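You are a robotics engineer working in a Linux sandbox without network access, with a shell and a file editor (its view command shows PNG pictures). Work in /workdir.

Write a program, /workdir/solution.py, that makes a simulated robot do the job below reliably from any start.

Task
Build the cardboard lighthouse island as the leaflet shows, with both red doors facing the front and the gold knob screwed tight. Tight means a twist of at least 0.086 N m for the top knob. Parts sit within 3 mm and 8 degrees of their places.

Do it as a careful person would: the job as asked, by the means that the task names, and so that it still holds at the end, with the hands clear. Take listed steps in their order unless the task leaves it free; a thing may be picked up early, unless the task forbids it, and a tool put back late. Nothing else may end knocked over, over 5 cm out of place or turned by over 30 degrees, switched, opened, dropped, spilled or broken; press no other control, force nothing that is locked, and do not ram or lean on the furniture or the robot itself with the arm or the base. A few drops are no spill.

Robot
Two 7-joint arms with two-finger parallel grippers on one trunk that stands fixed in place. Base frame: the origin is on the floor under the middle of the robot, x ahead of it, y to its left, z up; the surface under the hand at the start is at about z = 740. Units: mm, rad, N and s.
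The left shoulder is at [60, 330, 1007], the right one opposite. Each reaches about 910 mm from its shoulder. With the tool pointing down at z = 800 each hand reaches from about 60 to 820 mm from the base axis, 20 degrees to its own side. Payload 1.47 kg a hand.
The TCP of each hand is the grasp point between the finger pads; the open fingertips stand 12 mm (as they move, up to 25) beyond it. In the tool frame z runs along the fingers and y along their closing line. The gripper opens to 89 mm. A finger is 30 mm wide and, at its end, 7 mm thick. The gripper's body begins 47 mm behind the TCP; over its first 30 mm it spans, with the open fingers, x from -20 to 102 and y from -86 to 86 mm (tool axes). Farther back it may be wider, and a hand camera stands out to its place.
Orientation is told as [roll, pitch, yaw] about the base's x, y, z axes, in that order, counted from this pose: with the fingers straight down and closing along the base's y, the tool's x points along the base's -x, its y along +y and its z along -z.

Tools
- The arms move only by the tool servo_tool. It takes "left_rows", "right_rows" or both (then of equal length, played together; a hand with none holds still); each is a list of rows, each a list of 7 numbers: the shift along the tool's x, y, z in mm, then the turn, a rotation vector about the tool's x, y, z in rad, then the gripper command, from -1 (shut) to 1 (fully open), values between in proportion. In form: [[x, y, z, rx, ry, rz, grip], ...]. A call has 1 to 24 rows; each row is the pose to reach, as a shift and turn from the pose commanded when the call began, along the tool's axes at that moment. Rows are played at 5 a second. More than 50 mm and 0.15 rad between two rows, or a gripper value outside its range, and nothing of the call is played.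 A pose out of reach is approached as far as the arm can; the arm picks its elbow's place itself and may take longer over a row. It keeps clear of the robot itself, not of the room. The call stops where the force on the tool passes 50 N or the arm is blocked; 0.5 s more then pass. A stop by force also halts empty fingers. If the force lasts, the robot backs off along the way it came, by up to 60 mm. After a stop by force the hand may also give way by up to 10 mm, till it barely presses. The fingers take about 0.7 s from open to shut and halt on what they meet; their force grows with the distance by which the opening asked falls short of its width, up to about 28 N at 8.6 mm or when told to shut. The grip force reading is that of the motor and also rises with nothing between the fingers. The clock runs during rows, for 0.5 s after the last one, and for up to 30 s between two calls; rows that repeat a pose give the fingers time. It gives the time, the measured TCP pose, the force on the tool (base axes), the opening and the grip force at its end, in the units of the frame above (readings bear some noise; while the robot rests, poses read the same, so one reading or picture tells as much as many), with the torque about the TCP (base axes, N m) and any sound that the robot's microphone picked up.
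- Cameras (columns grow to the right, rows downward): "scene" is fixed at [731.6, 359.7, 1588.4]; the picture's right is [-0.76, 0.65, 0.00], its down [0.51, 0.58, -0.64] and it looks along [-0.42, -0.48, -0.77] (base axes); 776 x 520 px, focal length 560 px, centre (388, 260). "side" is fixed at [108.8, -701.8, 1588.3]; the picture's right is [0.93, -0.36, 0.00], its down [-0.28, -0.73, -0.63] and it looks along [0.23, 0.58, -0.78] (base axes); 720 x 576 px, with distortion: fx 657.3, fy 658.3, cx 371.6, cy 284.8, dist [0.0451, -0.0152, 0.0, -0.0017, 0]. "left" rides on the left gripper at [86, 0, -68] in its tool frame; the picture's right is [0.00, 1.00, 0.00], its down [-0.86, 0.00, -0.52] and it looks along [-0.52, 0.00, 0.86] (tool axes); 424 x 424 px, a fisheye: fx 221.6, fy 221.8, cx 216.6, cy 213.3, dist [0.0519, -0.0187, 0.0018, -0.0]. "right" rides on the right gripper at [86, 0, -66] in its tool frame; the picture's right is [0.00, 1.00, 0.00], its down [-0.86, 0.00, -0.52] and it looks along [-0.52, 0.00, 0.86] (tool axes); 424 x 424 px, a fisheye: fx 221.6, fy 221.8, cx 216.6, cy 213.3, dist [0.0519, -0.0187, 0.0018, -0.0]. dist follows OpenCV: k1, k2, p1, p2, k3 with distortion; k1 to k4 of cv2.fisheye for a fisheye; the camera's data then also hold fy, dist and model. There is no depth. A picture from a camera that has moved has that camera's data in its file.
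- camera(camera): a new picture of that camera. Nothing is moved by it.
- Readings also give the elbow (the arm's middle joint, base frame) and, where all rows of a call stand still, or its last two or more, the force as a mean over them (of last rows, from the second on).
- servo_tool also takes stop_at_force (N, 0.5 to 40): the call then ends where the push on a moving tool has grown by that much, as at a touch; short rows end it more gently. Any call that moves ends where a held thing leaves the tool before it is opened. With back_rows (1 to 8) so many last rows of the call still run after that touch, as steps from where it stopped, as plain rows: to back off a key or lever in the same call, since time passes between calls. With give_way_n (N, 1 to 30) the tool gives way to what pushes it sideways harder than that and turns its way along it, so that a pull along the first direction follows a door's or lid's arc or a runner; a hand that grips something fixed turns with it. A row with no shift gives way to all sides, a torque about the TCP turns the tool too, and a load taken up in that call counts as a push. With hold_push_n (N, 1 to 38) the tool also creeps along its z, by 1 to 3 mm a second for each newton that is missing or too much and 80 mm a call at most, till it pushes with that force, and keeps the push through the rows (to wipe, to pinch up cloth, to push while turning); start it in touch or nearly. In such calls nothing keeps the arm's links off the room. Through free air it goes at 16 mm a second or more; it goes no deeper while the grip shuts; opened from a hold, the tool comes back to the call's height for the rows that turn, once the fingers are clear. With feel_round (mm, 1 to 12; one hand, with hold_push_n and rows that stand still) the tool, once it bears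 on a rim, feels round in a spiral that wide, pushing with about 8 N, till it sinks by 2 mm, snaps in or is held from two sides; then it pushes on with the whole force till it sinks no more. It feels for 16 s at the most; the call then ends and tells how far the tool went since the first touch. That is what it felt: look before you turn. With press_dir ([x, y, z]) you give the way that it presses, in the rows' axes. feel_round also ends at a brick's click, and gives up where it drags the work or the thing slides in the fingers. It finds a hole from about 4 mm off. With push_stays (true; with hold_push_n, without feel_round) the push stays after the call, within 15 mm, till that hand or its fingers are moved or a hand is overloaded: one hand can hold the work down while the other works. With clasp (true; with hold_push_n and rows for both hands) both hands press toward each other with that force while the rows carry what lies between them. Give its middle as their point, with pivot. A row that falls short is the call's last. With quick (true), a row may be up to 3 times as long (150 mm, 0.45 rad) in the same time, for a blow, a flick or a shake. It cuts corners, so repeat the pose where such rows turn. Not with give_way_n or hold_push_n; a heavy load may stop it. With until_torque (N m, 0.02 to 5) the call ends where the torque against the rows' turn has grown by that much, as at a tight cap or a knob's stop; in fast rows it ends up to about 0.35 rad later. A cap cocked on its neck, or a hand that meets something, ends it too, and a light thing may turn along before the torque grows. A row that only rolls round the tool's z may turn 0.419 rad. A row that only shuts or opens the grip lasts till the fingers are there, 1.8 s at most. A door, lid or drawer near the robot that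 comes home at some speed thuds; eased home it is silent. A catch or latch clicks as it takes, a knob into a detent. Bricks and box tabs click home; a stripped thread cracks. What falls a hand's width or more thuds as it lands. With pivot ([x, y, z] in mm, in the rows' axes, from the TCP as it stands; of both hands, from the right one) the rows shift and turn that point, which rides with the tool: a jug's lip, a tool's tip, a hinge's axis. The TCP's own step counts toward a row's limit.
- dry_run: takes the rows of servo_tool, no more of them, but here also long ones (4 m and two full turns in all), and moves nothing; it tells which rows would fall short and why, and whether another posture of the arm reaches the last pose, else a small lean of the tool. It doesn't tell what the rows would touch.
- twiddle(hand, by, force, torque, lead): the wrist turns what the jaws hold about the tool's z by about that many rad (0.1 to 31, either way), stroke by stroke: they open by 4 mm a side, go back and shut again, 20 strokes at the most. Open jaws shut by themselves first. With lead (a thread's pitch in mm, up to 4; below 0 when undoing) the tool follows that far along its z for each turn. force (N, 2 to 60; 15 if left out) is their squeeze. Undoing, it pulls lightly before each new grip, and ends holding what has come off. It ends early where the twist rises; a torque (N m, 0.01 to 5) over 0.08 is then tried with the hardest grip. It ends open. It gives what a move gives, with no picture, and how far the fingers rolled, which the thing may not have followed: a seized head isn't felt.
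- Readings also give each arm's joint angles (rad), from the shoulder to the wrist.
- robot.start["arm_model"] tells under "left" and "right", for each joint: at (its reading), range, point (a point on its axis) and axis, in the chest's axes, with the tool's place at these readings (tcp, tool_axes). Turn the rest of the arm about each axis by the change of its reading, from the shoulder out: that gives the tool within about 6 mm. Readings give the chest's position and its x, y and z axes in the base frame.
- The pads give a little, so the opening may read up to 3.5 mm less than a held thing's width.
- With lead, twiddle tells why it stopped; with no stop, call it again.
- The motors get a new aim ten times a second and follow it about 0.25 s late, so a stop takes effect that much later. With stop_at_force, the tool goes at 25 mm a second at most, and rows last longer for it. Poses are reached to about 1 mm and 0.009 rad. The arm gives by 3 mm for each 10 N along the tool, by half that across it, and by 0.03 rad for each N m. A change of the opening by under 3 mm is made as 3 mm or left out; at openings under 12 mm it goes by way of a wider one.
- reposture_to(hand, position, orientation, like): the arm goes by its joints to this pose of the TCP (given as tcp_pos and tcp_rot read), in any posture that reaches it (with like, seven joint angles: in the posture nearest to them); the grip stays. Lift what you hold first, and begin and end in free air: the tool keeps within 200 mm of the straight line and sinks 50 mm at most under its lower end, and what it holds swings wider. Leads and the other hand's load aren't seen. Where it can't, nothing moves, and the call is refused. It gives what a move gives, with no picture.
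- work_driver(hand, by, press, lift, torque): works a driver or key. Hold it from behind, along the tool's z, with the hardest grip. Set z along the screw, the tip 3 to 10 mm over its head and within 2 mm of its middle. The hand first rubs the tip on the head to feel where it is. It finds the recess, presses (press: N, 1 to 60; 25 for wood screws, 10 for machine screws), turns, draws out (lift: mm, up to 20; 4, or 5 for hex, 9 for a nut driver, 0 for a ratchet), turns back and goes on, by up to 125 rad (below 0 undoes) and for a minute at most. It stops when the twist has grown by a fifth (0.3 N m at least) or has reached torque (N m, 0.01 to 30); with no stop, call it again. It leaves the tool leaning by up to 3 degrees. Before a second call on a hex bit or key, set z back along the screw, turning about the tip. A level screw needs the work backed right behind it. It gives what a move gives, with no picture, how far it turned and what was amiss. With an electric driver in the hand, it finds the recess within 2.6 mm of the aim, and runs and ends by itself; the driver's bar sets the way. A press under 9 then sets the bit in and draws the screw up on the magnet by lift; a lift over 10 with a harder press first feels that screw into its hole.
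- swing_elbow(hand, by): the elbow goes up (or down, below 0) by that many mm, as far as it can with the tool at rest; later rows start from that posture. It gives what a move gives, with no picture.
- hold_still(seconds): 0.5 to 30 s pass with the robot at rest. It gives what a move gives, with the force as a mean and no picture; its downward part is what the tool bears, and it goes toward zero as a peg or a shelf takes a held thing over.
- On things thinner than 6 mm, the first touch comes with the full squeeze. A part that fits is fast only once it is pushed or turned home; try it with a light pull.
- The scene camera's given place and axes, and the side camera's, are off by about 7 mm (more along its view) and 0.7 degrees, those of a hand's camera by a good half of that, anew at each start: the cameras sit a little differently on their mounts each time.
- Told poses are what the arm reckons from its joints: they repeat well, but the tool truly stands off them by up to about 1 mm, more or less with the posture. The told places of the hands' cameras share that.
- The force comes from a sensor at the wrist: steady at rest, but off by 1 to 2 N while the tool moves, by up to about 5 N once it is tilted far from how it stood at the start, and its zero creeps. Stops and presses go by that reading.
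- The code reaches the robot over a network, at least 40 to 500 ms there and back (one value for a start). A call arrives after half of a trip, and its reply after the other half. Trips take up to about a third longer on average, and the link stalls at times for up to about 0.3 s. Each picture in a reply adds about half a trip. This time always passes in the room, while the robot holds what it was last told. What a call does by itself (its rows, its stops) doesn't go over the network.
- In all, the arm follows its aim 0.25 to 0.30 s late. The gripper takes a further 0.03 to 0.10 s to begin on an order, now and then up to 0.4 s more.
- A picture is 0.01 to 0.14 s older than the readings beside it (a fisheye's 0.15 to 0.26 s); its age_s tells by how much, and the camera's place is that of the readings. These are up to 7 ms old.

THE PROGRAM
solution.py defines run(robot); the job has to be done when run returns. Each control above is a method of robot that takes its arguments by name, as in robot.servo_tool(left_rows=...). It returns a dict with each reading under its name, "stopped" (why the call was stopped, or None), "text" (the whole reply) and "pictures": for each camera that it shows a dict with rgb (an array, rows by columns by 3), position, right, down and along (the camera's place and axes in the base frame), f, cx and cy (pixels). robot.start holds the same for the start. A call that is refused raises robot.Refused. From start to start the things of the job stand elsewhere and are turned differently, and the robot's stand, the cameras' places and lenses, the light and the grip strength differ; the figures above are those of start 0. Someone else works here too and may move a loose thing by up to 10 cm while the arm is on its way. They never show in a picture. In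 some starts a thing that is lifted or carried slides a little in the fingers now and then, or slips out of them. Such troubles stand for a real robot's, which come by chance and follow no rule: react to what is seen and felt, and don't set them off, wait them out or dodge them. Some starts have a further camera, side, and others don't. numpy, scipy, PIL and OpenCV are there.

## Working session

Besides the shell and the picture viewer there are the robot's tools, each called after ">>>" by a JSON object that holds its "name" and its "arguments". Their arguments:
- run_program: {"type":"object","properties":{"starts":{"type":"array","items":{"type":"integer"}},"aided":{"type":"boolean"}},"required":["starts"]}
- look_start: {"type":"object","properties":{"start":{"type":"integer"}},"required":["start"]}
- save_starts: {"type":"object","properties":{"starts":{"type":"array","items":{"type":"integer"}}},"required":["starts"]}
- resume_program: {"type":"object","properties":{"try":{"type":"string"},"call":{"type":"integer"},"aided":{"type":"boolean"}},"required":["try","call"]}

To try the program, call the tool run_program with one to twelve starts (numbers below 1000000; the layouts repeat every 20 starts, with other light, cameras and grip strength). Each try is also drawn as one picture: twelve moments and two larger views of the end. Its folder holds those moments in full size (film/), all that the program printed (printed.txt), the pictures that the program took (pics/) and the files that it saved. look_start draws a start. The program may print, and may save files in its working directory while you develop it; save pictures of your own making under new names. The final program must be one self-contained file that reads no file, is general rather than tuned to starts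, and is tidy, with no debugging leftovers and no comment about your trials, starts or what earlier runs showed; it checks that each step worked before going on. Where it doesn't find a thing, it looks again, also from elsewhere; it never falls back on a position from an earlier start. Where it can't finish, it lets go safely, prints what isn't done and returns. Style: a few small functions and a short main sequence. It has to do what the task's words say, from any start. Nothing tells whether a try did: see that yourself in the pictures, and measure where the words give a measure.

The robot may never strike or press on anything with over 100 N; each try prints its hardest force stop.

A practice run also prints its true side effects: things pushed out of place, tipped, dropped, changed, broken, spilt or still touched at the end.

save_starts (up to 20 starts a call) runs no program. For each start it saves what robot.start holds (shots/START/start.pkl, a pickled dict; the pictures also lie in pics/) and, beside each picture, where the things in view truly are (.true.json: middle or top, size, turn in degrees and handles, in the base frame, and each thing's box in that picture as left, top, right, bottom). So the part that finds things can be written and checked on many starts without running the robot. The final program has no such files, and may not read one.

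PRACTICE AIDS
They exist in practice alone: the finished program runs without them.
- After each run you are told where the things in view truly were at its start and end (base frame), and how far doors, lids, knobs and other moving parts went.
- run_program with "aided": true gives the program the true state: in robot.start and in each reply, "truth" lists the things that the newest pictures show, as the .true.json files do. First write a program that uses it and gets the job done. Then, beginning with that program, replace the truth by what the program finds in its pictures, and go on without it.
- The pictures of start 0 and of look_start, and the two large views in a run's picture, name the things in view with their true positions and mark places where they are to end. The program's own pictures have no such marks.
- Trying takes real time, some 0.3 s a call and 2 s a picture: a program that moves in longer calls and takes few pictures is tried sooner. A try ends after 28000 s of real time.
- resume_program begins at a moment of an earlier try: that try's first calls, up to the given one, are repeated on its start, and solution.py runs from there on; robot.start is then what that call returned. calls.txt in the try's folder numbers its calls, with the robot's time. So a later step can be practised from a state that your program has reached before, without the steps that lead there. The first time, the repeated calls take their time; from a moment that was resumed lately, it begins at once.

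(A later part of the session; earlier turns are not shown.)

```bash
cd /workdir/dev; cat src/70_table.py src/80_job.py
```

```text
# ---------------------------------------------------------------- what is on the table

ALOFT = 300
COLUMN = Shape([disc(150, 700, 1100)])
SEARCHES = (12, sorted({part.colour for part in PARTS.values()}), 0.45), (38, ['fir'], 0.45), (38, ['cream'], 0.15)


def retried(action, tries):
    for number in range(tries - 1):
        try:
            return action(number)
        except Trouble as trouble:
            print(f'Trying again: {trouble}.')
    return action(tries - 1)


class Table:
    """What is known of the base, the built and the loose parts, and the ways of the hands among them.

    site is the board's pose at the beginning; the base may slide away from it, the things round it stay."""

    def __init__(self, robot):
        self.hands = [Hand(robot, 'left'), Hand(robot, 'right')]
        self.steps, self.model = leaflet_steps(), BASE
        self.site, self.board, self.loose = None, None, []

    @property
    def screens(self):
        return [(self.model, self.board), (HOLDER, self.site), (LEAFLET, self.site)]

    def floor(self, points):
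        """The height of the table, mat, sea or island under the points."""
        tops = [MAT.solids[0].top(self.site, points)] + [solid.top(self.board, points) for solid in BASE.solids[:2]]
        return np.max(tops, 0).clip(self.site[2, 3] + TABLE)

    def room(self, without=None):
        loose = [(thing.part, thing.pose) for thing in self.loose if thing is not without]
        columns = [(COLUMN, frame(hand.shoulder * (1, 1, 0))) for hand in self.hands]
        return Room(self.site, [(MAT, self.site)] + self.screens + loose + columns)

    def free_spot(self, room, hand):
        """The place on the mat with most room round it, on a hand's side."""
        places = apply(self.site, grid((-125, 60), (-300, 301), 0, 25).reshape(-1, 3))
        return min(places, key=lambda place: room.crowding(place) + 0.003 * norm(place - hand.rest[:3, 3]))

    def other(self, hand):
        return self.hands[hand is self.hands[0]]

    def nearer_hand(self, point):
        return min(self.hands, key=lambda hand: norm(hand.shoulder - point))

    def way(self, hand, goal):
        """Poses that take a hand and its load over all that is in the way to a goal."""
        room, points, poses = self.room(), hand.points, [hand.pose] + hand.path(hand.pose, goal, 35)
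        floor = self.site[2, 3] + 40
        heights = [pose[2, 3] + max(room.rise(hand, pose, points)[-1] + 10, floor - apply(pose, points)[:, 2].min(), 0)
                   for pose in poses]
        heights = ndimage.maximum_filter1d(heights, 3)
        heights = np.minimum(np.maximum.accumulate(heights), np.maximum.accumulate(heights[::-1])[::-1])
        return [hand.within_reach(up(z - pose[2, 3]) @ pose) for pose, z in zip(poses, heights)] + [goal]

    def aloft(self, hand, tool):
        """The pose, raised till the hand and its load are well above everything."""
        return hand.within_reach(up(max(self.site[2, 3] + ALOFT - apply(tool, hand.points)[:, 2].min(), 0)) @ tool)

    def reach(self, hand, goal):
        """Takes a hand to a goal: low for a load or a short way, else high up and by the joints."""
        start = hand.pose
        if hand.load or norm((goal - start)[:3, 3]) < 120 and not hand.twisted:
            if hand.go(*self.way(hand, goal)) or hand.reply['stopped']:
                return hand.arrive(goal)
            print('      short', hand.name, hand.joints)  #LOG
            hand.go(*self.way(hand, start))
        hand.move(*self.way(hand, self.aloft(hand, hand.pose)))
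        hand.reposture(self.aloft(hand, goal))
        if not hand.is_at(goal):
            hand.move(*self.way(hand, goal))

    def park(self, hand):
        if not hand.is_at(hand.rest):
            self.reach(hand, hand.rest)

    def travel(self, hand, goal):
        self.park(self.other(hand))
        hand.goal = goal
        self.reach(hand, goal)

    def look_from(self, hand, tool):
        self.travel(hand, hand.within_reach(tool))
        return hand.look()

    def peek(self, hand, point, yaw, height=60):
        """Looks down at a point from as near as is clear, with the camera on the side that the yaw gives."""
        wound = np.clip(hand.wound(tool_at(point, yaw)), 30 * DEG, 330 * DEG)
        tool = hand.within_reach(hand.upright_at(point + (0, 0, height), wound))
        rise = self.room().rise(hand, tool, hand_points(round(hand.asked)))[-1]
        return self.look_from(hand, up(max(rise + 15, 0)) @ tool)

    def see_board(self, view, near, screens=()):
        """The board's pose as this view shows it, exact near a given point; follows the base if it has slid."""
        for doubt, reaches in (1, (4, 3, 2, 1.5, 1.5)), (6, (16, 12, 8, 6, 4, 3, 2, 1.5, 1.5)):
            sigma = [1.5 * doubt, 1.5 * doubt, 1, 0.003, 0.003, 0.006 * doubt]
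            board, support = fit_pose([view], self.model, self.board, sigma, reaches, screens, frame(near))
            shift = apply(board @ inv(self.board), near) - near
            print(f'      board {support.mean():.2f} n {len(support)}', shift, turn_of(board @ inv(self.board)) * 1000)  #LOG
            if support.mean() > 0.5:
                turn = spin(yaw_of(board @ inv(self.board)))
                self.board = frame(near + shift * (1, 1, 0)) @ turn @ frame(-near) @ self.board
                return up(shift[2]) @ self.board
        raise BaseMoved('the base is no longer where it was')

    def find_base(self):
        """Looks for the base from high up."""
        for x, y in itertools.product((400, 520), (-100, 100, -300, 300)):
            hand = self.nearer_hand(np.array([x, y, 1000]))
            self.other(hand).reposture(self.other(hand).rest)
            hand.reposture(hand.within_reach(hand.upright_at((x, y, 1090), np.pi / 4)))
            view = hand.look()
            board = spot_base(view)
            if board is not None:
                return fit_pose([view], self.model, board, [8, 8, 0, 0, 0, 0.03], (8, 6, 4, 3, 2))[0]
        raise Trouble('the base is nowhere to be seen')

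    def is_taken(self, point, things):
        """Whether a point belongs to one of the things or to what is built."""
        on_board = apply(inv(self.board), [point])
        return (any(thing.covers(point, 3) for thing in things)
                or any(solid.depth(on_board)[0] > 0 for solid in self.model.solids))

    def lacking(self, things):
        """The names of the parts that are still to be set and not among the things."""
        wanted = collections.Counter(step.name for step in self.steps)
        return list(wanted - collections.Counter(thing.name for thing in things))

    def notice(self, views, xs, ys):
        """Brings the loose parts up to date within an area of the site."""
        xs, ys, screens = np.clip(xs, -212, 280), np.clip(ys, -500, 500), self.screens
        seen, elsewhere, fits = [], [], []
        for thing in self.loose:
            x, y, _ = apply(inv(self.site), thing.middle)
            near = best_views(views, apply(thing.pose, thing.part.body), screens)
            if near and xs[0] < x < xs[1] and ys[0] < y < ys[1]:
                height, tilt = (1.5, 0.06) if thing.tilted else (0.5, 0.02) if thing.part.stem else (0.02, 0.002)
                again = refit(thing, near, screens, [2, 2, height, tilt, tilt, 0.05], (4, 3, 2, 1.5))
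                print(f'      again {thing.name} {thing.match:.2f}>{again.match:.2f}', again.middle - thing.middle)  #LOG
                (seen if again.match > max(0.7 * thing.match, GOOD_MATCH) else fits).append(again)
            else:
                elsewhere.append(thing)
        lost = self.lacking(seen + elsewhere)
        for height, colours, quorum in SEARCHES:
            missing = [name for name in self.lacking(seen) if PARTS[name].height >= height]
            colours = [colour for colour in colours if any(PARTS[name].colour == colour for name in missing)]
            plane = apply(self.site, grid(xs, ys, 0, 3))
            plane[..., 2] = self.floor(plane) + height
            for colour, spot in spots(views, screens, self.site, plane, colours, quorum):
                if not any(thing.covers(spot) for thing in seen + elsewhere):
                    names = [name for name in missing if PARTS[name].colour == colour]
                    fits += identify(views, screens, self.floor, spot, names, lost)
        for thing in sorted(fits, key=lambda thing: -thing.evidence * (1 + (thing.name in lost))):
            free = thing.name in self.lacking(seen) and not self.is_taken(thing.middle, seen + elsewhere)
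            if thing.match > GOOD_MATCH and free:
                seen.append(thing)
                if thing.part.door:
                    showing = [view for view in views if colour_match([view], thing.part, thing.pose) > 0.3]
                    turned = door_pose(thing, showing, screens)
                    thing.pose = thing.pose if turned is None else turned
                print(f'      new {thing.name} {thing.match:.2f}', thing.middle, round(tilt_of(thing.pose) / DEG))  #LOG
        self.loose = seen + elsewhere

    def begin(self):
        """Finds the board, fits the cameras' mounts to it and lists the loose parts."""
        start = [View(hand.robot.start['pictures'][hand.name], hand.pose, hand.mount, OPEN) for hand in self.hands]
        boards = [pose for pose in map(spot_base, start) if pose is not None]
        for hand in self.hands:
            hand.go(hand.within_reach(up(max(1080 - hand.pose[2, 3], 0)) @ hand.pose))
            hand.reposture(hand.rest)
        self.site = self.board = boards[0] if boards else self.find_base()
        surveys = [retried(functools.partial(self.survey, hand), 3) for hand in self.hands[::-1]]
        board = np.mean([board for board, _ in surveys], 0)
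        self.site = self.board = frame(board[:3, 3], (0, 0, yaw_of(board)))
        for board, views in surveys:
            for view in views:
                view.camera = self.site @ inv(board) @ view.camera
        self.notice(surveys[0][1] + surveys[1][1], (-300, 300), (-500, 500))

    def survey(self, hand, attempt):
        if attempt:
            self.park(hand)
            self.site = self.board = self.find_base()
        return hand.calibrate(hand.viewpoints(self.board, attempt), self.travel)

    def look_around(self, point):
        hand = self.nearer_hand(point)
        views = [self.peek(hand, point, hand.yaw_for(point, wound * DEG), 170) for wound in (70, 180, 290)]
        self.notice(views, *np.add.outer(apply(inv(self.site), point)[:2], (-170, 170)))

    def find(self, name, attempt):
        """The best match of a loose part; the hands look over the table if there is none."""
        for hand in [*self.hands, None]:
            known = [thing for thing in self.loose if thing.name == name]
            if known:
                return max(known, key=lambda thing: thing.match)
            if hand:
                hand.asked = OPEN
                views = [self.look_from(hand, tool) for tool in hand.viewpoints(self.board, attempt + 1)]
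                self.notice(views, (-300, 300), sorted((-130 * hand.side, 500 * hand.side)))
        raise Trouble(f'the {name} is nowhere to be seen')

    def confirm(self, thing, views):
        """The thing as close views show it; if it is gone, the surroundings are searched."""
        self.notice(views, *np.add.outer(apply(inv(self.site), thing.middle)[:2], (-90, 90)))
        for other in self.loose:
            if other.name == thing.name and norm(other.middle - thing.middle) < 8:
                return other
        raise Moved(f'the {thing.name} is no longer where it was', thing.middle)


# ---------------------------------------------------------------- taking parts


def face_door(table, thing):
    """The thing as seen from near, its frame turned to its door, and whether that door was seen."""
    hand = table.nearer_hand(thing.middle)
    for more in 0, np.pi, np.pi / 2, -np.pi / 2:
        view = table.peek(hand, thing.middle, yaw_of(thing.pose) + more)
        thing = table.confirm(thing, [view])
        others = [(other.part, other.pose) for other in table.loose if other is not thing]
        turned = door_pose(thing, [view], table.screens + others)
        if turned is not None:
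            thing.pose = turned
            return thing, True
    return thing, False


def plan_taking_over(table, room, giver, held, width):
    """The other hand's plan to set the next part, with a grasp that it can get while the giver holds the part so."""
    taker, step = table.other(giver), table.steps[0]
    meeting = functools.partial(plan_meeting, giver, taker, step.name, held, width)
    return Plan(taker, room, step, seat=table.board @ step.place, suits=meeting)


def plan_standing(table, room, hand, held, width):
    """The poses (one or none) of a hand that stands the next part, held so, on a free spot of the mat."""
    tools = frame(table.free_spot(room, hand)) @ [spin(yaw * DEG) @ held for yaw in range(0, 360, 15)]
    tool = best_pose(hand, room, tools, width, 3, 60)[1]
    return [] if tool is None or PARTS[table.steps[0].name].stem else [tool]


def choose_plan(table, step, thing, oriented=True):
    """The best plan to take a thing, and what has to follow before it can be set: nothing, set_down or hand_over.

    A thing whose door hasn't been seen isn't oriented; it can only be set down where the door shows."""
    room, seat = table.room(without=thing), table.board @ step.place
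    for seat, test, sequel in [(seat, None, None), (None, plan_standing, set_down),
                               (None, plan_taking_over, hand_over), (None, None, set_down)]:
        plans = [Plan(hand, room, step, thing.pose, seat, test and functools.partial(test, table, room, hand))
                 for hand in table.hands if oriented or sequel is set_down]
        if any(plans):
            return min(filter(None, plans), key=lambda plan: plan.cost - (plan.hand.goal is not None)
                       + 0.006 * norm(plan.hand.shoulder - thing.middle)), sequel
    return None, None


def plan_drag(table, thing):
    """The hand, the pose of its shut fingertips on top of a thing, and the shift toward open ground; or None."""
    def hindrance(shift):
        blocked = sum((room.over(points + share * shift)[:, 0] > points[:, 2] + 2).mean() for share in (0.3, 0.6, 1))
        return 300 * blocked + room.crowding(top + shift)

    room, points = table.room(without=thing), apply(thing.pose, thing.part.points)
    top = np.append(thing.middle[:2], max(solid.top(thing.pose, thing.middle, 2) for solid in thing.part.solids))
    leans = np.vstack([ring(angle * DEG, 0, count=count) for angle, count in ((0, 3), (12, 8), (25, 12), (40, 12))])
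    tools = [frame(top, lean) @ spin(yaw * DEG) @ DOWN @ up(-fingertip(0)) for lean in leans for yaw in range(0, 360, 20)]
    for shift in sorted(ring(35, 0, count=16), key=hindrance)[:4]:
        for hand in table.nearer_hand(top), table.other(table.nearer_hand(top)):
< truncated lines 278-332 >
...dle - hand.mount[:3, 3]
    facing = frame(load.middle, (0, np.arctan2(sight[0], sight[2]), 0))
    fits = [fitted(0, 0, [1, 1, 0.03, 0.005, 0.01, 0.005], (4, 3, 2, 1.5, 1.5))]
    for across, pitch in itertools.product((-8, -4, 0, 4, 8), (-0.2, 0, 0.2)) if fits[0][0] < 0.65 else ():
        merit, moved = fitted(across, pitch, [2, 1, 0.2, 0.01, 0.06, 0.01], (6, 4, 3, 2, 1.5))
        fits.append((merit - 0.06, moved))
    merit, moved = max(fits, key=lambda found: found[0])
    print(f'      held {fits[0][0]:.2f}/{merit:.2f}', np.r_[apply(moved, load.middle) - load.middle, turn_of(moved) / DEG].round(1), hand.opening)  #LOG
    load.pose = moved @ load.pose
    return view


def hand_over(table, giver):
    """Passes a part to the other hand, which takes it so that it can set it."""
    taker, name, held = table.other(giver), giver.load.name, inv(giver.load.pose)
    plan = plan_taking_over(table, table.room(), giver, held, giver.width)
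    if not plan:
        raise Trouble(f'the {name} cannot be passed to the {taker.name} hand')
    offer, take = plan_meeting(giver, taker, name, held, giver.width, plan.grasp, plan.width)
    grasp = inv(offer @ giver.load.pose) @ take
    table.travel(giver, offer)
    see_load(giver)
    offered = Thing(name, giver.pose @ giver.load.pose)
    taker.asked = plan.width + GAP + 6
    taker.move(offered.pose @ grasp @ up(-60))
    views, sigma = [taker.look()], np.array([4, 4, 4, 0.02, 0.02, 0.02])
    offered = refit(fit_silhouette(offered, views, sigma), views, [(Shape(fingers(round(giver.width))), giver.pose)], sigma / 4, (3, 2, 1.5))
    print(f'      offered {offered.match:.2f}', offered.middle - apply(giver.pose, giver.load.middle), [round(norm(split_lean(t)[1]) / DEG) for t in (offer, taker.pose)], round(giver.wound(offer) / DEG), round(taker.wound(taker.pose) / DEG))  #LOG
    taken = taker.go(offered.pose @ grasp, step=8, stop_at_force=4) and taker.close_on(plan.width)
    if taken:
        taker.load = Thing(name, inv(grasp))
    leaving = giver if taken else taker
    leaving.let_go()
    leaving.move(leaving.pose @ up(-70), step=15)
    table.park(leaving)
    if not taken:
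        raise Trouble(f'the {name} could not be passed on')


def look_closely(table, step, thing):
    """The thing as the hand that is to take it sees it, from where it will come and, if it is slim, from the side."""
    plan, _ = choose_plan(table, step, thing)
    hand = plan.hand if plan else table.nearer_hand(thing.middle)
    yaws = [split_lean(plan.take)[0] if plan else 0]
    if thing.part.stem or thing.tilted:
        yaws.insert(0, yaws[0] + np.pi / 2 * hand.side * np.sign(np.pi - hand.wound(tool_at(thing.middle, yaws[0]))))
    hand.asked = min(plan.width + GAP, OPEN) if plan and not thing.part.stem else OPEN
    return table.confirm(thing, [table.peek(hand, thing.middle, yaw) for yaw in yaws])


def take(table, step, attempt):
    """Finds a step's part and gets it into a hand that can set it."""
    thing = table.find(step.name, attempt)
    thing, oriented = face_door(table, thing) if thing.part.door else (look_closely(table, step, thing), True)
    plan, sequel = choose_plan(table, step, thing, oriented)
    if not plan:
        return drag(table, thing)
    hand = plan.hand  #LOG
    print(f'   plan {sequel and sequel.__name__} {hand.name} cost {plan.cost:.1f} match {thing.match:.2f} lean', round(norm(split_lean(plan.take)[1]) / DEG), 'wound', round(hand.wound(plan.take) / DEG), inv(plan.grasp)[:3, 3].round(), thing.middle.round(1), 'tilt', round(tilt_of(thing.pose) / DEG))  #LOG
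    grip(table, plan, thing)
    if sequel:
        sequel(table, plan.hand)
    if sequel is set_down:
        raise Trouble(f'the {step.name} had to be moved to a freer spot')


# ---------------------------------------------------------------- setting parts

NEAR_MISSES = np.vstack([np.zeros((2, 3)), ring(1.1, 0, count=5), ring(2.3, 0, count=8)])


def aim(table, step, hand, place, stuck=False):
    """Looks at the load and the base; returns the tool's pose with the load at a place on the board.

    A load that is stuck lies where the line of sight to it meets the peg's axis, or else the peg's top."""
    view, load = see_load(hand), hand.load
    pose = view.tool @ load.pose
    board = table.see_board(view, apply(table.board @ place, (0, 0, step.meets)), [(load.part, pose)])
    if stuck:
        miss, sight = (board @ place - pose)[:3, 3], (pose - view.camera)[:3, 3] / (pose - view.camera)[2, 3]
        rise = miss[:2] @ sight[:2] / (sight[:2] @ sight[:2] + 0.1)
        rise = rise if rise - miss[2] < step.caught else miss[2] + step.meets
        print(f'      stuck at {-miss[2]:.1f} > {rise - miss[2]:.1f} meets {step.meets:.1f}', (sight * rise - miss)[:2])  #LOG
        load.pose = inv(view.tool) @ frame(sight * np.clip(rise, -7, 7)) @ pose
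    seated = board @ place @ inv(load.pose)
    hand.mount = up(0.4 * (board - table.board)[2, 3]) @ hand.mount
    return seated


def line_up(table, step, hand):
    """Carries the load over its place; returns that place on the board and the tool's pose for it."""
    may_rise, headroom = seat_limits(step)
    for _ in range(3):
        tools = alike(step.name, table.board @ step.place) @ inv(hand.load.pose)
        tool = best_pose(hand, table.room(), tools, hand.width, may_rise + 3, headroom)[1]
        if tool is None:
            raise Trouble(f'the {step.name} cannot be set as it is held')
        place = inv(table.board) @ tool @ hand.load.pose
        table.travel(hand, up(step.stroke + 20) @ tool)
        seated = aim(table, step, hand, place)
        if norm((seated - tool)[:3, 3]) < 5 and norm(turn_of(seated @ inv(tool))) < 4 * DEG:
            return place, seated
    raise Trouble(f'the {step.name} keeps sliding in the fingers')


def lower(step, hand, seated, lowest, force):
    """Lowers the load, slowly where it meets its peg or hole, till it is down or stuck."""
    for _ in range(4):
        heights = [(hand.pose - seated)[2, 3]]
        while heights[-1] > lowest:
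            heights.append(max(heights[-1] - (1.2 if -4 < heights[-1] - step.meets < 10 else 4), lowest))
        if hand.go(*[up(z) @ seated for z in heights], stop_at_force=force - 1):
            break
        touched = hand.pose[2, 3]
        hand.press_down(force)
        if hand.pose[2, 3] > touched - 1.2:
            break
    print(f'      push left {(hand.pose - seated)[2, 3]:.1f} lowest {lowest:.1f} meets {step.meets:.1f}', (hand.pose - seated)[:2, 3], hand.reply[hand.name + '_ft_force'])  #LOG
    hand.check_load()


def push_on(table, step, hand):
    """Sets the load as far down as the hand has room, trying round about if it catches, and lets go."""
    place, seated = line_up(table, step, hand)
    points = hand_points(round(hand.width), round(hand.width + GAP))
    lowest = max(min(table.room().rise(hand, seated, points)[0], seat_limits(step)[0] + 2), step.rests - 1)
    hand.move(up(step.stroke + 8) @ seated, step=8)
    for number, miss in enumerate(NEAR_MISSES):
        on = (hand.pose - seated)[2, 3] < step.caught
        lower(step, hand, seated if on else frame(miss) @ seated, lowest, min(4 + number / 2, 7))
        if (hand.pose - seated)[2, 3] > lowest + 2.5:
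            seated = aim(table, step, hand, place, stuck=True)
        if (hand.pose - seated)[2, 3] < max(lowest + 3.2, step.caught if on else 0):
            hand.let_go()
            return hand.rise(50)
        if (hand.pose - seated)[2, 3] > step.caught:
            hand.move(up(3) @ hand.pose)
    raise Trouble(f"the {step.name} doesn't go on")


def see_seat(table, step, view):
    """A step's place as a view shows it, and the part as it is seen there."""
    seat, part = table.board @ step.place, PARTS[step.name]
    seat = table.see_board(view, seat[:3, 3], [(part, seat)]) @ step.place
    tilt = 0.04 if part.stem else 0.02
    seen = refit(Thing(step.name, seat @ up(step.rests / 2)), [view], table.screens,
                 [0.7, 0.7, 3, tilt, tilt, 0.05], (6, 4, 3, 2, 1.5), seat)
    print(f'      seated {seen.match:.2f}', (inv(seat) @ seen.pose)[:3, 3], turn_of(inv(seat) @ seen.pose) / DEG)  #LOG
    return seat, seen


def is_seated(table, step, hand, yaws):
    """Whether the part sits at its place, as seen from where the hand is (None) or with one of the yaws."""
    for yaw in yaws:
        top = apply(table.board @ step.place, (0, 0, PARTS[step.name].height))
        seat, seen = see_seat(table, step, hand.look() if yaw is None else table.peek(hand, top, yaw))
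        if seen.match > (0.22 if step.name == 'fir tree' else 0.45) and norm((seen.pose - seat)[:3, 3]) < 4.5 + step.rests:
            return True
    return False


def mind_door(table, step):
    """Looks at a seated part's door from the front, and turns the part on its rod till the door faces that way."""
    hand = table.nearer_hand(apply(table.board, step.place[:3, 3]))
    for distance in 85, 80, 90, 70, 100:
        hand.asked = OPEN
        view = table.peek(hand, apply(table.board @ step.place, (-distance, 0, 0)), yaw_of(table.board))
        seat, seen = see_seat(table, step, view)
        turned = door_pose(seen, [view], table.screens)
        if turned is None:
            continue
        askew = yaw_of(inv(seat) @ turned)
        print(f'      door {askew / DEG:.1f}')  #LOG
        if abs(askew) < 4 * DEG or seen.part.turns != ROUND:
            return
        thing = Thing(step.name, seat @ spin(askew))
        plans = [Plan(each, table.room(), step, thing.pose, seat) for each in table.hands]
        plan = min(plans, key=lambda plan: plan.cost)
        if not plan:
            break
        print(f'   plan {plan.hand.name} cost {plan.cost:.1f} lean', round(norm(split_lean(plan.take)[1]) / DEG), 'wound', round(plan.hand.wound(plan.take) / DEG), inv(plan.grasp)[:3, 3].round())  #LOG
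        grip(table, plan, thing, lift=1.5)
        plan.hand.go(up(1.5) @ seat @ inv(plan.hand.load.pose))
        plan.hand.let_go()
        plan.hand.rise(50)
    raise Trouble(f"the {step.name}'s door doesn't face the front")


def tighten(table, step):
    """Screws the knob down with the fingers, centring them anew every two turns."""
    hand, rolled = table.nearer_hand(apply(table.board, step.place[:3, 3])), 0
    hand.width, hand.asked = 24.5, 24.5 + GAP
    view = table.peek(hand, apply(table.board @ step.place, (0, 0, 15)), hand.yaw_for(table.board[:3, 3], np.pi))
    for _ in range(7):
        seat = table.see_board(view, apply(table.board, step.place[:3, 3])) @ step.place
        hand.go(tool_at(apply(seat, (0, 0, 34)), split_lean(hand.pose)[0]), step=8, stop_at_force=6)
        hand.order('twiddle', hand=hand.name, by=12, torque=0.13, lead=1)
        stopped, rolled = hand.reply['stopped'], rolled + hand.reply['fingers rolled']
        hand.let_go()
        view = hand.look()
        seen = refit(Thing(step.name, seat @ up(2)), [view], [], [0.7, 0.7, 3, 0.01, 0.01, 0], (6, 4, 3, 2, 1.5))
        gap = (seen.pose - seat)[2, 3]
        print(f'      twiddle {rolled:.1f} gap {gap:.1f} match {seen.match:.2f}', stopped, (hand.pose - seat)[:3, 3])  #LOG
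        if stopped and 'torque asked' in stopped and (gap < 3 or rolled > 30):
            return hand.rise(50)
        if stopped:
            raise Trouble(f'the knob stopped early ({stopped})')
    raise Trouble("the knob doesn't get tight")


# ---------------------------------------------------------------- the job


def set_down(table, hand):
    """Stands or else lays the load on a free spot of the mat."""
    room, load = table.room(), hand.load
    lying = hand.upright_at(table.free_spot(room, hand) + (0, 0, 40), np.pi / 2)
    tool = [*plan_standing(table, room, hand, inv(load.pose), hand.width), lying][0]
    table.travel(hand, up(40) @ tool)
    hand.go(up(-20) @ tool, step=2, stop_at_force=3)
    table.loose.append(Thing(load.name, hand.pose @ load.pose, 0.5))
    hand.let_go()
    hand.rise(50)


def clear_hands(table, keep_load):
    """Gets the hands free and out of the way."""
    for hand in table.hands:
        if hand.load and not hand.holds:
            hand.load = None
        if hand.holds and not hand.load:
            hand.set_fingers(hand.opening + GAP)
        table.park(hand)
    for hand in table.hands:
        if hand.load and not keep_load:
            set_down(table, hand)
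            table.park(hand)


def recover(table, trouble, attempt):
    for hand in table.hands:
        hand.shunned += [hand.goal] if hand.goal is not None else []
        hand.goal = None
    clear_hands(table, keep_load=attempt % 2 == 1)
    if isinstance(trouble, BaseMoved):
        table.board = table.find_base()
    if isinstance(trouble, Moved):
        table.look_around(np.append(trouble.point[:2], table.floor(trouble.point)))


def set_part(table, step, attempt):
    """Gets a step's part to its place, going on from however the last attempt ended."""
    if not any(hand.load for hand in table.hands):
        hand = table.nearer_hand(apply(table.board, step.place[:3, 3]))
        if attempt and is_seated(table, step, hand, [attempt - 1]):
            return
        take(table, step, attempt)
    hand = next(hand for hand in table.hands if hand.load)
    push_on(table, step, hand)
    yaw = split_lean(hand.pose)[0]
    if not is_seated(table, step, hand, [None, 0, yaw + np.pi / 2, yaw - np.pi / 2]):
        raise Trouble(f'the {step.name} is not at its place')


def build(table, step):
    """Does one step of the leaflet, trying again as long as that makes sense."""
    print('==', step.name, table.hands[0].robot.n, round(max(h.reply['time_s'] for h in table.hands)))  #LOG
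    last = None
    for hand in table.hands:
        hand.goal, hand.shunned = None, []
    for attempt in range(9):
        try:
            if attempt:
                recover(table, last, attempt)
            set_part(table, step, attempt)
            if PARTS[step.name].door:
                mind_door(table, step)
            if step.name == 'gold knob':
                tighten(table, step)
            table.model = table.model.joined(PARTS[step.name], step.place)
            return
        except Trouble as trouble:
            print(f'Trouble with the {step.name}: {trouble}.')
            last = trouble
    raise last


def run(robot):
    table = Table(robot)
    try:
        table.begin()
    except Trouble as trouble:
        return print(f'Nothing is built: {trouble}.')
    finish(table)


def finish(table):
    try:
        while table.steps:
            save_state(table, len(table.steps))  #LOG
            build(table, table.steps[0])
            table.steps.pop(0)
        print('The lighthouse island is built.')
    except Trouble:
        print('Stopping. Not done:', ', '.join(step.name for step in table.steps))
    try:
        clear_hands(table, keep_load=False)
    except Trouble as trouble:
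        print(f'The hands are not clear: {trouble}.')
```

```bash
cd /workdir/dev; sed -n 52,122p src/80_job.py
```

```text
        blocked = sum((room.over(points + share * shift)[:, 0] > points[:, 2] + 2).mean() for share in (0.3, 0.6, 1))
        return 300 * blocked + room.crowding(top + shift)

    room, points = table.room(without=thing), apply(thing.pose, thing.part.points)
    top = np.append(thing.middle[:2], max(solid.top(thing.pose, thing.middle, 2) for solid in thing.part.solids))
    leans = np.vstack([ring(angle * DEG, 0, count=count) for angle, count in ((0, 3), (12, 8), (25, 12), (40, 12))])
    tools = [frame(top, lean) @ spin(yaw * DEG) @ DOWN @ up(-fingertip(0)) for lean in leans for yaw in range(0, 360, 20)]
    for shift in sorted(ring(35, 0, count=16), key=hindrance)[:4]:
        for hand in table.nearer_hand(top), table.other(table.nearer_hand(top)):
            clear = [tool for tool in tools if room.rise(hand, frame(shift) @ tool, hand_points(0))[0] < 2]
            tool = best_pose(hand, room, np.reshape(clear, (-1, 4, 4)), 0, 2, 40)[1]
            if tool is not None:
                return hand, tool, shift
    return None


def drag(table, thing):
    """Draws a thing that can't be grasped a little way, by pressing lightly on its top."""
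    plan = plan_drag(table, thing)
    if not plan:
        raise Trouble(f'no hand reaches the {thing.name}')
    hand, tool, shift = plan
    print('   drag', hand.name, tool[:3, 3], shift, split_lean(tool)[1] / DEG)  #LOG
    hand.asked = 0
    table.travel(hand, up(25) @ tool)
    hand.go(up(-5) @ tool, step=2, stop_at_force=1.5)
    hand.go(frame(shift) @ hand.pose, step=3, hold_push_n=2, press_dir=(-hand.pose[2, :3]).tolist())
    hand.rise(40)
    table.loose = [other for other in table.loose if other is not thing]
    raise Moved(f'the {thing.name} had to be drawn into the open', thing.middle + shift)


def grip(table, plan, thing, lift=24):
    """Closes the fingers on a thing and lifts it a little."""
    hand, closing = plan.hand, plan.take[:3, 1]
    outward = unit((0, 0, 1) - closing[2] * closing)
    clearance = max(apply(thing.pose, thing.part.corners)[:, 2].max() + 33 - plan.take[2, 3], 15)
    hand.asked = plan.width + GAP
    table.travel(hand, frame(outward * clearance) @ plan.take)
    if not hand.go(plan.take, step=8, stop_at_force=5) and not hand.is_at(plan.take):
        raise Trouble(f'the fingers met something beside the {thing.name}')
    if not hand.close_on(plan.width):
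        raise Trouble(f'the fingers did not close on the {thing.name}')
    hand.load = Thing(thing.name, inv(hand.pose) @ plan.take @ inv(plan.grasp))
    hand.load.pose[1, 3] = inv(plan.grasp)[1, 3]
    table.loose = [other for other in table.loose if other is not thing]
    hand.move(frame(outward * lift) @ hand.pose, step=8)
    hand.check_load()


def see_load(hand):
    """Looks at what the hand holds and follows it if it has slid in the fingers; returns the view.

    A picture tells little about the distance, so the load is hardly moved along the line of sight."""
    def fitted(across, pitch, sigma, reaches):
        pivot = view.tool @ facing @ frame((across, 0, 0), (0, pitch, 0))
        pose, support = fit_pose([view], load.part, pivot @ inv(facing) @ load.pose, sigma, reaches, (), pivot)
        moved = inv(view.tool) @ pose @ inv(load.pose)
        doubt = 0.004 * norm(apply(moved, load.middle) - load.middle) + 0.3 * norm(turn_of(moved))
        return support.mean() - doubt, moved

    view, load = hand.look(), hand.load
    hand.check_load()
    sight = load.middle - hand.mount[:3, 3]
    facing = frame(load.middle, (0, np.arctan2(sight[0], sight[2]), 0))
    fits = [fitted(0, 0, [1, 1, 0.03, 0.005, 0.01, 0.005], (4, 3, 2, 1.5, 1.5))]
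    for across, pitch in itertools.product((-8, -4, 0, 4, 8), (-0.2, 0, 0.2)) if fits[0][0] < 0.65 else ():
        merit, moved = fitted(across, pitch, [2, 1, 0.2, 0.01, 0.06, 0.01], (6, 4, 3, 2, 1.5))
        fits.append((merit - 0.06, moved))
    merit, moved = max(fits, key=lambda found: found[0])
    print(f'      held {fits[0][0]:.2f}/{merit:.2f}', np.r_[apply(moved, load.middle) - load.middle, turn_of(moved) / DEG].round(1), hand.opening)  #LOG
```

```bash
cd /workdir/dev; cat src/30_view.py src/40_find.py
```

```text
# ---------------------------------------------------------------- pictures and edge fitting

HUES = {'tan': (0, 0.03), 'pale': (-0.18, -0.22), 'red': (0.75, -0.12), 'orange': (0.37, 0.49), 'yellow': (0, 0.7),
        'green': (-0.62, 0.24), 'blue': (-0.7, -0.55)}


def camera_frame(picture):
    u, _, v = np.linalg.svd(np.array([picture['right'], picture['down'], picture['along']], float).T)
    T = frame(picture['position'])
    T[:3, :3] = u @ v
    return T


def sample(image, pixels):
    pixels = np.asarray(pixels, np.float32)
    rows = pixels.reshape(len(pixels), -1, 2)
    return cv2.remap(image, rows, None, cv2.INTER_LINEAR).reshape(pixels.shape[:-1] + image.shape[2:])


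class View:
    """A hand camera's picture with the poses of the tool and the camera; tan is the mat's usual tone in it."""

    def __init__(self, picture, tool, mount, opening, tan=None):
        self.lens = {key: picture[key] for key in ('f', 'fy', 'cx', 'cy', 'dist')}
        self.rgb = picture['rgb'].astype(np.float32)
        self.tool, self.camera, self.tan = tool, tool @ mount, tan
        self.screens = [(Shape(fingers(round(opening)) + [PALM]), tool)]

    def contrast(self):
        """Brightness and two colour differences at twice the size, for finding edges."""
        red, green, blue = np.moveaxis(self.rgb, -1, 0)
        contrast = np.dstack([(red + green + blue) / 3, (red - green) * 1.2, (blue - (red + green) / 2) * 1.2])
        return cv2.resize(contrast, None, fx=2, fy=2, interpolation=cv2.INTER_CUBIC)

    def tones(self):
        """Two measures of hue and one of brightness for each pixel."""
        smooth = cv2.GaussianBlur(self.rgb, (0, 0), 0.7)
        red, green, blue = np.moveaxis(np.log(smooth + 4) + 0.45 * (smooth / 255) ** 6, -1, 0)
        return np.dstack([red - green, green - blue, (red + green + blue) / 3])

    def mat_tones(self, board):
        points = apply(board, grid((-200, 140), (-350, 350), 0, 8).reshape(-1, 3))
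        return sample(self.tones(), self.pixels(points))[self.sees(points, [(BASE, board), (LEAFLET, board)])]

    def colours(self):
        """A mask for each colour of the parts, judged against the tan of the mat."""
        tone = self.tones() - self.tan
        near = tone[(norm(tone[..., :2], axis=-1) < 0.07) & (abs(tone[..., 2]) < 0.7)]
        tone = tone - (np.median(near, 0) if len(near) > 3000 else 0)
        nearest = np.argmin([norm(tone[..., :2] - hue, axis=-1) for hue in HUES.values()], 0)
        masks = {name: nearest == i for i, name in enumerate(HUES)}
        masks['gold'] = norm(tone[..., :2] - (0.1, 0.47), axis=-1) < 0.23
        masks['black'] = masks['pale'] & (tone[..., 2] < -0.3)
        masks['grey'] = masks['pale'] & (abs(tone[..., 2] + 0.2) < 0.75)
        masks['cream'] = (masks['pale'] | masks['tan']) & (tone[..., :2].sum(-1) < -0.1) & (tone[..., 2] > -0.55)
        masks['pale'] &= tone[..., 2] > -0.55
        bright = np.log(self.rgb[..., 1] + 4)
        grain = cv2.GaussianBlur(abs(bright - cv2.GaussianBlur(bright, (0, 0), 1.5)), (0, 0), 2.5)
        patches = ndimage.label(ndimage.binary_opening(masks['green'] & (grain < 0.03), iterations=4))[0]
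        lawn = (patches > 0) & (np.bincount(patches.ravel())[patches] > 2500)
        masks['fir'] = masks['green'] & ~ndimage.binary_dilation(lawn, iterations=4)
        return {name: mask.astype(np.uint8) for name, mask in masks.items()}

    def project(self, points):
        """Pixels of points given in the camera's frame."""
        lens, k = self.lens, self.lens['dist']
        off_axis = np.hypot(points[..., 0], points[..., 1]) + 1e-9
        angle = np.arctan2(off_axis, points[..., 2]).clip(0, 1.6)
        bent = angle * (1 + k[0] * angle ** 2 + k[1] * angle ** 4 + k[2] * angle ** 6 + k[3] * angle ** 8)
        return points[..., :2] * (bent / off_axis)[..., None] * (lens['f'], lens['fy']) + (lens['cx'], lens['cy'])

    def pixels(self, points):
        return self.project(apply(inv(self.camera), points))

    def sees(self, points, screens=()):
        """Which points lie in the picture, hidden neither by the hand nor by (shape, pose) screens."""
        pixels, size = self.pixels(points), np.array(self.rgb.shape[1::-1])
        seen = (norm(pixels - size / 2, axis=1) < 0.53 * size[0]) & ((pixels > 4) & (pixels < size - 5)).all(1)
        for shape, pose in [*self.screens, *screens]:
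            back = inv(pose)
            seen[seen] = ~shape.hides(apply(back, points[seen]), apply(back, self.camera[:3, 3]))
        return seen

    def colour_counts(self, part, pose):
        """The pixels of a part's colour and all pixels, in its silhouette and in a band round it."""
        corners = [self.pixels(apply(pose, solid.corners)) for solid in part.coloured]
        low = np.maximum(np.vstack(corners).min(0).astype(int) - 5, 0)
        high = np.maximum(np.vstack(corners).max(0).astype(int) + 6, 0)
        mask = self.colours[part.colour][low[1]:high[1], low[0]:high[0]]
        if min(mask.shape) < 8:
            return np.zeros(4)
        inside = np.zeros(mask.shape, np.uint8)
        for pixels in corners:
            cv2.fillConvexPoly(inside, cv2.convexHull(np.int32((pixels - low) * 16)), 1, shift=4)
        band = cv2.dilate(inside, np.ones((7, 7))) - inside
        return np.array([(mask * inside).sum(), inside.sum(), (mask * band).sum(), band.sum()], float)

    def edges(self, pixels, normals, reach):
        """The offset (px) and strength of the likeliest edge along each normal."""
        steps = np.arange(-reach - 1, reach + 1.01, 0.25)
        line = pixels[:, None] + steps[:, None] * normals[:, None]
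        along = (normals[:, ::-1] * (1, -1))[:, None]
        profile = sum(sample(self.contrast, (line + a * along) * 2 + 0.5) for a in (-0.8, 0, 0.8)) / 3
        slope, steps = norm(profile[:, 6:] - profile[:, :-6], axis=-1), steps[4:-4]
        peaks = (slope[:, 1:-1] >= slope[:, :-2]) & (slope[:, 1:-1] >= slope[:, 2:])
        merit = peaks * slope[:, 1:-1] * np.exp(-(steps / reach) ** 2)
        best, row = merit.argmax(1), np.arange(len(pixels))
        a, b, c = (slope[row, best + i] for i in range(3))
        fine = np.clip(0.5 * (a - c) / np.minimum(a - 2 * b + c, -1e-6), -1, 1)
        return steps[best] + 0.25 * fine, b * peaks[row, best]


def match_outline(view, shape, to_camera, screens, reach):
    """A shape's visible outline points, the picture's edges next to them, the normals and weights."""
    eye = inv(to_camera)[:3, 3]
    distance = norm(eye - shape.corners.mean(0))
    points, directions = shape.outline(eye, max(distance / 130, np.ptp(shape.corners, axis=0).max() / 90))
    seen = view.sees(apply(view.camera @ to_camera, points), screens)
    points, directions = points[seen], directions[seen]
    if not len(points):
        return points, np.zeros((0, 2)), np.zeros((0, 2)), np.zeros(0), np.zeros(0)
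    pixels = view.project(apply(to_camera, points))
    tangents = view.project(apply(to_camera, points + 0.2 * directions)) - pixels
    normals = unit(tangents)[:, ::-1] * (1, -1)
    offsets, strengths = view.edges(pixels, normals, reach)
    return points, pixels + offsets[:, None] * normals, normals, np.clip((strengths - 3) / 18, 0, 1), offsets


def fit(sights, placing, sigma, reaches):
    """Fits parameters with prior 0 +- sigma to the edges in (view, shape, screens) sights.

    placing(parameters) gives each shape's pose in its camera's frame. Returns the parameters and, for each
    outline point, how well it lies on an edge (0 to 1)."""
    sigma = np.asarray(sigma, float)
    x = np.zeros(len(sigma))

    def misses(at):
        return np.concatenate([((view.project(apply(T, m[0])) - m[1]) * m[2]).sum(1)
                               for (view, _, _), T, m in zip(sights, placing(at * sigma), matches)])

    for reach in reaches:
        matches = [match_outline(view, shape, T, screens, reach)
                   for (view, shape, screens), T in zip(sights, placing(x * sigma))]
        trust, miss = np.concatenate([m[3] for m in matches]), misses(x)
        if len(miss) < 10:
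            return x * sigma, np.zeros(1)
        slopes = np.stack([misses(x + step) - miss for step in 1e-3 * np.eye(len(x))], 1) / 1e-3
        step = np.zeros(len(x))
        for _ in range(6):
            weights = trust / (1 + ((miss + slopes @ step) / (0.25 * reach)) ** 2) / (0.4 * reach) ** 2
            step = -np.linalg.solve(slopes.T @ (slopes * weights[:, None]) + np.eye(len(x)),
                                    slopes.T @ (weights * miss) + x)
        x += step
    return x * sigma, np.sqrt(trust) * np.exp(-((miss + slopes @ step) / 0.7) ** 2)


def fit_pose(views, shape, pose, sigma, reaches, screens=(), pivot=None):
    """Refines a pose by shifts along and turns about the axes of a pivot frame, by default at the shape's middle."""
    pivot = frame(apply(pose, shape.middle)) if pivot is None else pivot
    before, after = [inv(view.camera) @ pivot for view in views], inv(pivot) @ pose

    def placing(x):
        moved = frame(x[:3], x[3:]) @ after
        return [T @ moved for T in before]

    x, support = fit([(view, shape, screens) for view in views], placing, sigma, reaches)
    return pivot @ frame(x[:3], x[3:]) @ after, support


def spot_base(view):
    """The board's rough pose from the blue sea and the green island in it, or None."""
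    step = 3
    plane = grid((50, 950), (-600, 600), MAT_GUESS + SEA, step)
    red, green, blue = np.moveaxis(sample(view.rgb, view.pixels(plane)) + 8, -1, 0)
    sea, land = (blue > 1.5 * red) & (blue > 1.1 * green), (green > 1.3 * red) & (green > 1.1 * blue)
    both = cv2.morphologyEx((sea | land).astype(np.uint8), cv2.MORPH_CLOSE, np.ones((3, 3)))
    count, labels = cv2.connectedComponents(cv2.morphologyEx(both, cv2.MORPH_OPEN, np.ones((5, 5))))
    worth = [min((sea & (labels == i)).sum(), (land & (labels == i)).sum()) for i in range(1, count)]
    if max(worth, default=0) * step ** 2 < 8000:
        return None
    patch = labels == 1 + np.argmax(worth)
    middle, size, angle = cv2.minAreaRect(plane[patch & sea][:, :2].astype(np.float32))
    if abs(max(size) - 249) > 30 or abs(min(size) - 179) > 25:
        return None
    yaw = angle * DEG + (np.pi / 2 if size[0] > size[1] else 0)
    if (plane[patch & land][:, :2].mean(0) - middle) @ (np.cos(yaw), np.sin(yaw)) < 0:
        yaw += np.pi
    return frame((*middle, MAT_GUESS), (0, 0, wrap(yaw)))


def fit_mount(sights, told, error_of):
    """The camera's place on the hand, the errors of the joints' readings and the board's pose.

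    sights are (view, the board's pose in its camera, weight); error_of gives what joint errors do to a view."""
    def unpack(x):
        return told @ frame(4 * x[:3], 0.007 * x[3:6]), 0.002 * x[6:13], start @ frame(x[13:16], (0, 0, x[16] / 100))

    def misses(x):
        mount, errors, board = unpack(x)
        gaps = [(inv(board) @ error_of(view, errors) @ view.tool @ mount @ seen, weight) for view, seen, weight in sights]
        return np.concatenate([x[:13], x[15:16]] + [w * np.r_[T[:3, 3] / 0.4, turn_of(T) / 0.004] for T, w in gaps])

    start = sights[0][0].camera @ sights[0][1]
    start = frame((*start[:2, 3], MAT_GUESS), (0, 0, yaw_of(start)))
    return unpack(optimize.least_squares(misses, np.zeros(17), loss='soft_l1').x)


def calibrate_views(views, told, error_of):
    """Sets the views' cameras right; returns the camera's place on the hand and the board's pose, or None."""
    guesses = [spot_base(view) for view in views[:4]]
    for doubt, reaches in (10, (8, 6, 4, 3, 2, 1.5)), (3, (5, 4, 3, 2, 1.5)), (2, (3, 2, 1.5)):
        fits = [(view, *fit_pose([view], BASE, guess, [doubt] * 3 + [0.015] * 3, reaches))
                for view, guess in zip(views, guesses) if guess is not None]
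        sights = [(view, inv(view.camera) @ pose, min(support.sum() / 700, 1))
                  for view, pose, support in fits if support.mean() > 0.6]
        if len(sights) < 3:
            return None
        mount, errors, board = fit_mount(sights, told, error_of)
        for view in views:
            view.camera = error_of(view, errors) @ view.tool @ mount
        guesses = [board] * len(views)
    print('   calibration', np.round([s.mean() for _, _, s in fits], 2), errors * 1000, board[:3, 3], mount[:3, 3])  #LOG
    return mount, board


# ---------------------------------------------------------------- finding parts

GOOD_MATCH, SURE_MATCH = 0.25, 0.55


class Thing:
    """A part at a pose, with how well the pictures match it (0 to 1) and how much of them it explains."""

    def __init__(self, name, pose, match=1.0, evidence=0.0):
        self.name, self.part, self.pose, self.match, self.evidence = name, PARTS[name], pose, match, evidence

    @property
    def middle(self):
        return apply(self.pose, self.part.middle)

    @property
    def tilted(self):
        return abs(self.pose[2, 2]) < np.cos(6 * DEG)

    def covers(self, point, margin=8):
        """Whether a point lies within the thing's outline as seen from above."""
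        return any(solid.top(self.pose, point, margin) > -np.inf for solid in self.part.coloured)


def best_views(views, points, screens, count=4):
    """The nearest views that show most of the points."""
    distances = [norm(view.camera[:3, 3] - points.mean(0)) for view in views]
    clear = [i for i in np.argsort(distances) if views[i].sees(points, screens).mean() > 0.7]
    return [views[i] for i in clear[:count] if distances[i] < 1.6 * distances[clear[0]]]


def colour_match(views, part, pose):
    """The share of a part's silhouettes that has its colour, less that of the bands round them."""
    hits, area, spill, band = sum(view.colour_counts(part, pose) for view in views)
    return hits / max(area, 1) - spill / max(band, 1)


def fit_silhouette(thing, views, sigma):
    """Moves a thing till its silhouette covers its colour best."""
    def moved(x):
        return frame(thing.middle + x[:3] * sigma[:3], x[3:] * sigma[3:]) @ frame(-thing.middle) @ thing.pose

    best = optimize.minimize(lambda x: 0.004 * x @ x - colour_match(views, thing.part, moved(x)), np.zeros(6),
                             method='Nelder-Mead', options={'initial_simplex': np.eye(7, 6) - 0.15, 'maxfev': 160})
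    return Thing(thing.name, moved(best.x))


def refit(thing, views, screens, sigma, reaches, pivot=None):
    pivot = frame(thing.middle) if pivot is None else pivot
    pose, support = fit_pose(views, thing.part, thing.pose, sigma, reaches, screens, pivot)
    colour = np.sqrt(max(colour_match(views, thing.part, pose), 0))
    return Thing(thing.name, pose, colour * support.mean(), colour * (support - 0.33).sum())


def spots(views, screens, site, plane, colours, quorum):
    """Colour and middle of each patch on a grid of points that a quorum of the views agree on.

    What is seen against the leaflet or against the floor beyond the table's edge doesn't count."""
    def weight(view):
        rays = points - view.camera[:3, 3]
        behind = points + rays * (site[2, 3] + TABLE - 1 - points[:, 2:]) / np.minimum(rays[:, 2:], -1)
        return (view.sees(points, screens) & view.sees(behind, [(CLUTTER, site)])) / norm(rays, axis=1) ** 4

    points, step = plane.reshape(-1, 3), norm((plane[0, 0] - plane[0, 1])[:2])
    weights = np.array([weight(view) for view in views])
    weights = (weights / (weights.sum(0) + 1e-13)).reshape(len(views), *plane.shape[:2])
    pixels = [view.pixels(plane) for view in views]
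    for colour in colours:
        share = sum(w * sample(view.colours[colour], at) for view, w, at in zip(views, weights, pixels))
        depth = ndimage.gaussian_filter(ndimage.distance_transform_edt(ndimage.binary_fill_holes(share > quorum)), 1)
        peaks = (depth == ndimage.maximum_filter(depth, 30 // step)) & (depth * step > 3) & (depth * step < 36)
        for peak in map(tuple, np.argwhere(peaks)):
            core = (norm(plane - plane[peak], axis=-1) < 25) & (depth > 0.7 * depth[peak])
            if peaks[peak]:
                peaks[core] = False
                yield colour, plane[core].mean(0)


def resting(name, floor, spot, turn):
    """A part that is turned so and rests at a spot; floor gives the heights under points."""
    part, pose = PARTS[name], turn.copy()
    pose[:2, 3] = (spot - apply(turn, part.middle))[:2]
    corners = apply(pose, np.vstack([part.corners, (part.corners + np.roll(part.corners, 9, 0)) / 2]))
    return Thing(name, up(np.max(floor(corners) - corners[:, 2])) @ pose)


def standing_guesses(name, floor, spot):
    """The ways in which a part may stand at a spot, level or over an edge, with the doubt in height and tilt."""
    part, around = PARTS[name], ring(28, 0, count=16)
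    uphill = unit((floor(spot + around) - floor(spot)) @ around)
    on_edge = floor(spot + 28 * uphill) > floor(spot - 6 * uphill) + 1
    for yaw in np.arange(0, 360 / part.turns, 30) * DEG:
        level = resting(name, floor, spot, spin(yaw))
        level.pose[2, 3] = floor(spot) + (4 if part.stem else 0)
        yield level, (4, 0.03) if part.stem else (0.05, 0.003)
        for lean in (14 * DEG, 26 * DEG) if on_edge else ():
            yield resting(name, floor, spot, frame(turn=lean * np.cross(uphill, (0, 0, 1))) @ spin(yaw)), (1.5, 0.08)


def fallen_guesses(name, floor, spot):
    """The ways in which a part may lean, lie or stand on its head at a spot."""
    part = PARTS[name]
    for tilt, roll in itertools.product((35, 65, 90, 115, 150, 180), range(0, 360 // part.turns, 90)):
        for yaw in range(0, 360 // part.turns if tilt == 180 else 360, 30) if tilt <= 90 or not part.plain else ():
            turn = spin(yaw * DEG) @ frame(turn=(0, tilt * DEG, 0)) @ spin(roll * DEG)
            yield resting(name, floor, spot, turn), (3, 0.12)


def best_fit(views, screens, guesses, count):
    """Fits so many of the guesses that cover their colour best; returns the best fit in a list, if there is one."""
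    scored = [(colour_match(views, thing.part, thing.pose), thing, doubt) for thing, doubt in guesses]
    fits = []
    for colour, thing, (height, tilt) in sorted(scored, key=lambda guess: -guess[0])[:count]:
        sigma = np.array([5, 5, height, tilt, tilt, 0.3])
        if colour > 0.15 and height > 2:
            fits.append(refit(fit_silhouette(thing, views, sigma), views, screens, sigma / 4, (3, 2, 1.5)))
        elif colour > 0.25:
            fits.append(refit(thing, views, screens, sigma, (5, 4, 3, 2, 1.5)))
    return sorted(fits, key=lambda thing: -thing.evidence)[:1]


def identify(views, screens, floor, spot, names, lost):
    """Fits of the named parts at a spot; if none of them stands there plainly, the lost ones may have fallen."""
    views, fits = best_views(views, ring(15, spot[2], spot, 8), screens), []
    for name in names if views else ():
        fits += best_fit(views, screens, standing_guesses(name, floor, spot), 3)
    for name in lost if views and all(thing.match < SURE_MATCH for thing in fits) else ():
        for rough in best_fit(views, screens, fallen_guesses(name, floor, spot), 3) if name in names else ():
            fits += [rough] + best_fit(views, screens, fallen_guesses(name, floor, rough.middle), 12)
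    return fits


def wall_redness(views, screens, part, poses, heights):
    """For each of a part's poses, how red its wall is at these heights where the door would be."""
    depth, half_width = part.door
    patch = [(-depth, y, z) for y in np.linspace(-half_width, half_width, 7) for z in heights]
    points, outward = np.array([apply(pose, patch) for pose in poses]), -np.array(poses)[:, :3, 0]
    red, weight = np.zeros(len(poses)), np.zeros(len(poses))
    for view in views:
        rays = view.camera[:3, 3] - points.mean(1)
        facing = (unit(rays) * outward).sum(1) * view.sees(points.mean(1), screens)
        share = (facing > 0.25) * facing / norm(rays, axis=1) ** 4
        tint = np.log(sample(view.rgb, view.pixels(points)) + 4).mean(1) @ (1, -1, 0) - view.tan[0]
        red, weight = red + share * tint, weight + share
    return red / (weight + 1e-20)


def door_pose(thing, views, screens):
    """A thing's pose with the door on its -x side and reaching to its underside; None if no view shows the door."""
    part, redness = thing.part, functools.partial(wall_redness, views, screens, thing.part)
    turns = np.arange(0, 360, 2 if part.turns == ROUND else 180) * DEG
    red = redness([thing.pose @ spin(turn) for turn in turns], part.height / 2 + np.arange(-4, 4, 2))
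    if red.max() < 0.12:
        return None
    near = (abs(wrap(turns - turns[red.argmax()])) < 0.5) * (red - 0.6 * red.max()).clip(0)
    pose = thing.pose @ spin(np.angle(near @ np.exp(1j * turns)))
    flipped = pose @ part.flip @ spin(np.pi)
    low, high = redness([pose, flipped], (2.5, 3.5))
    print('      red', round(red.max(), 2), round(low, 2), round(high, 2))  #LOG
    return flipped if high > low + 0.2 else pose
```

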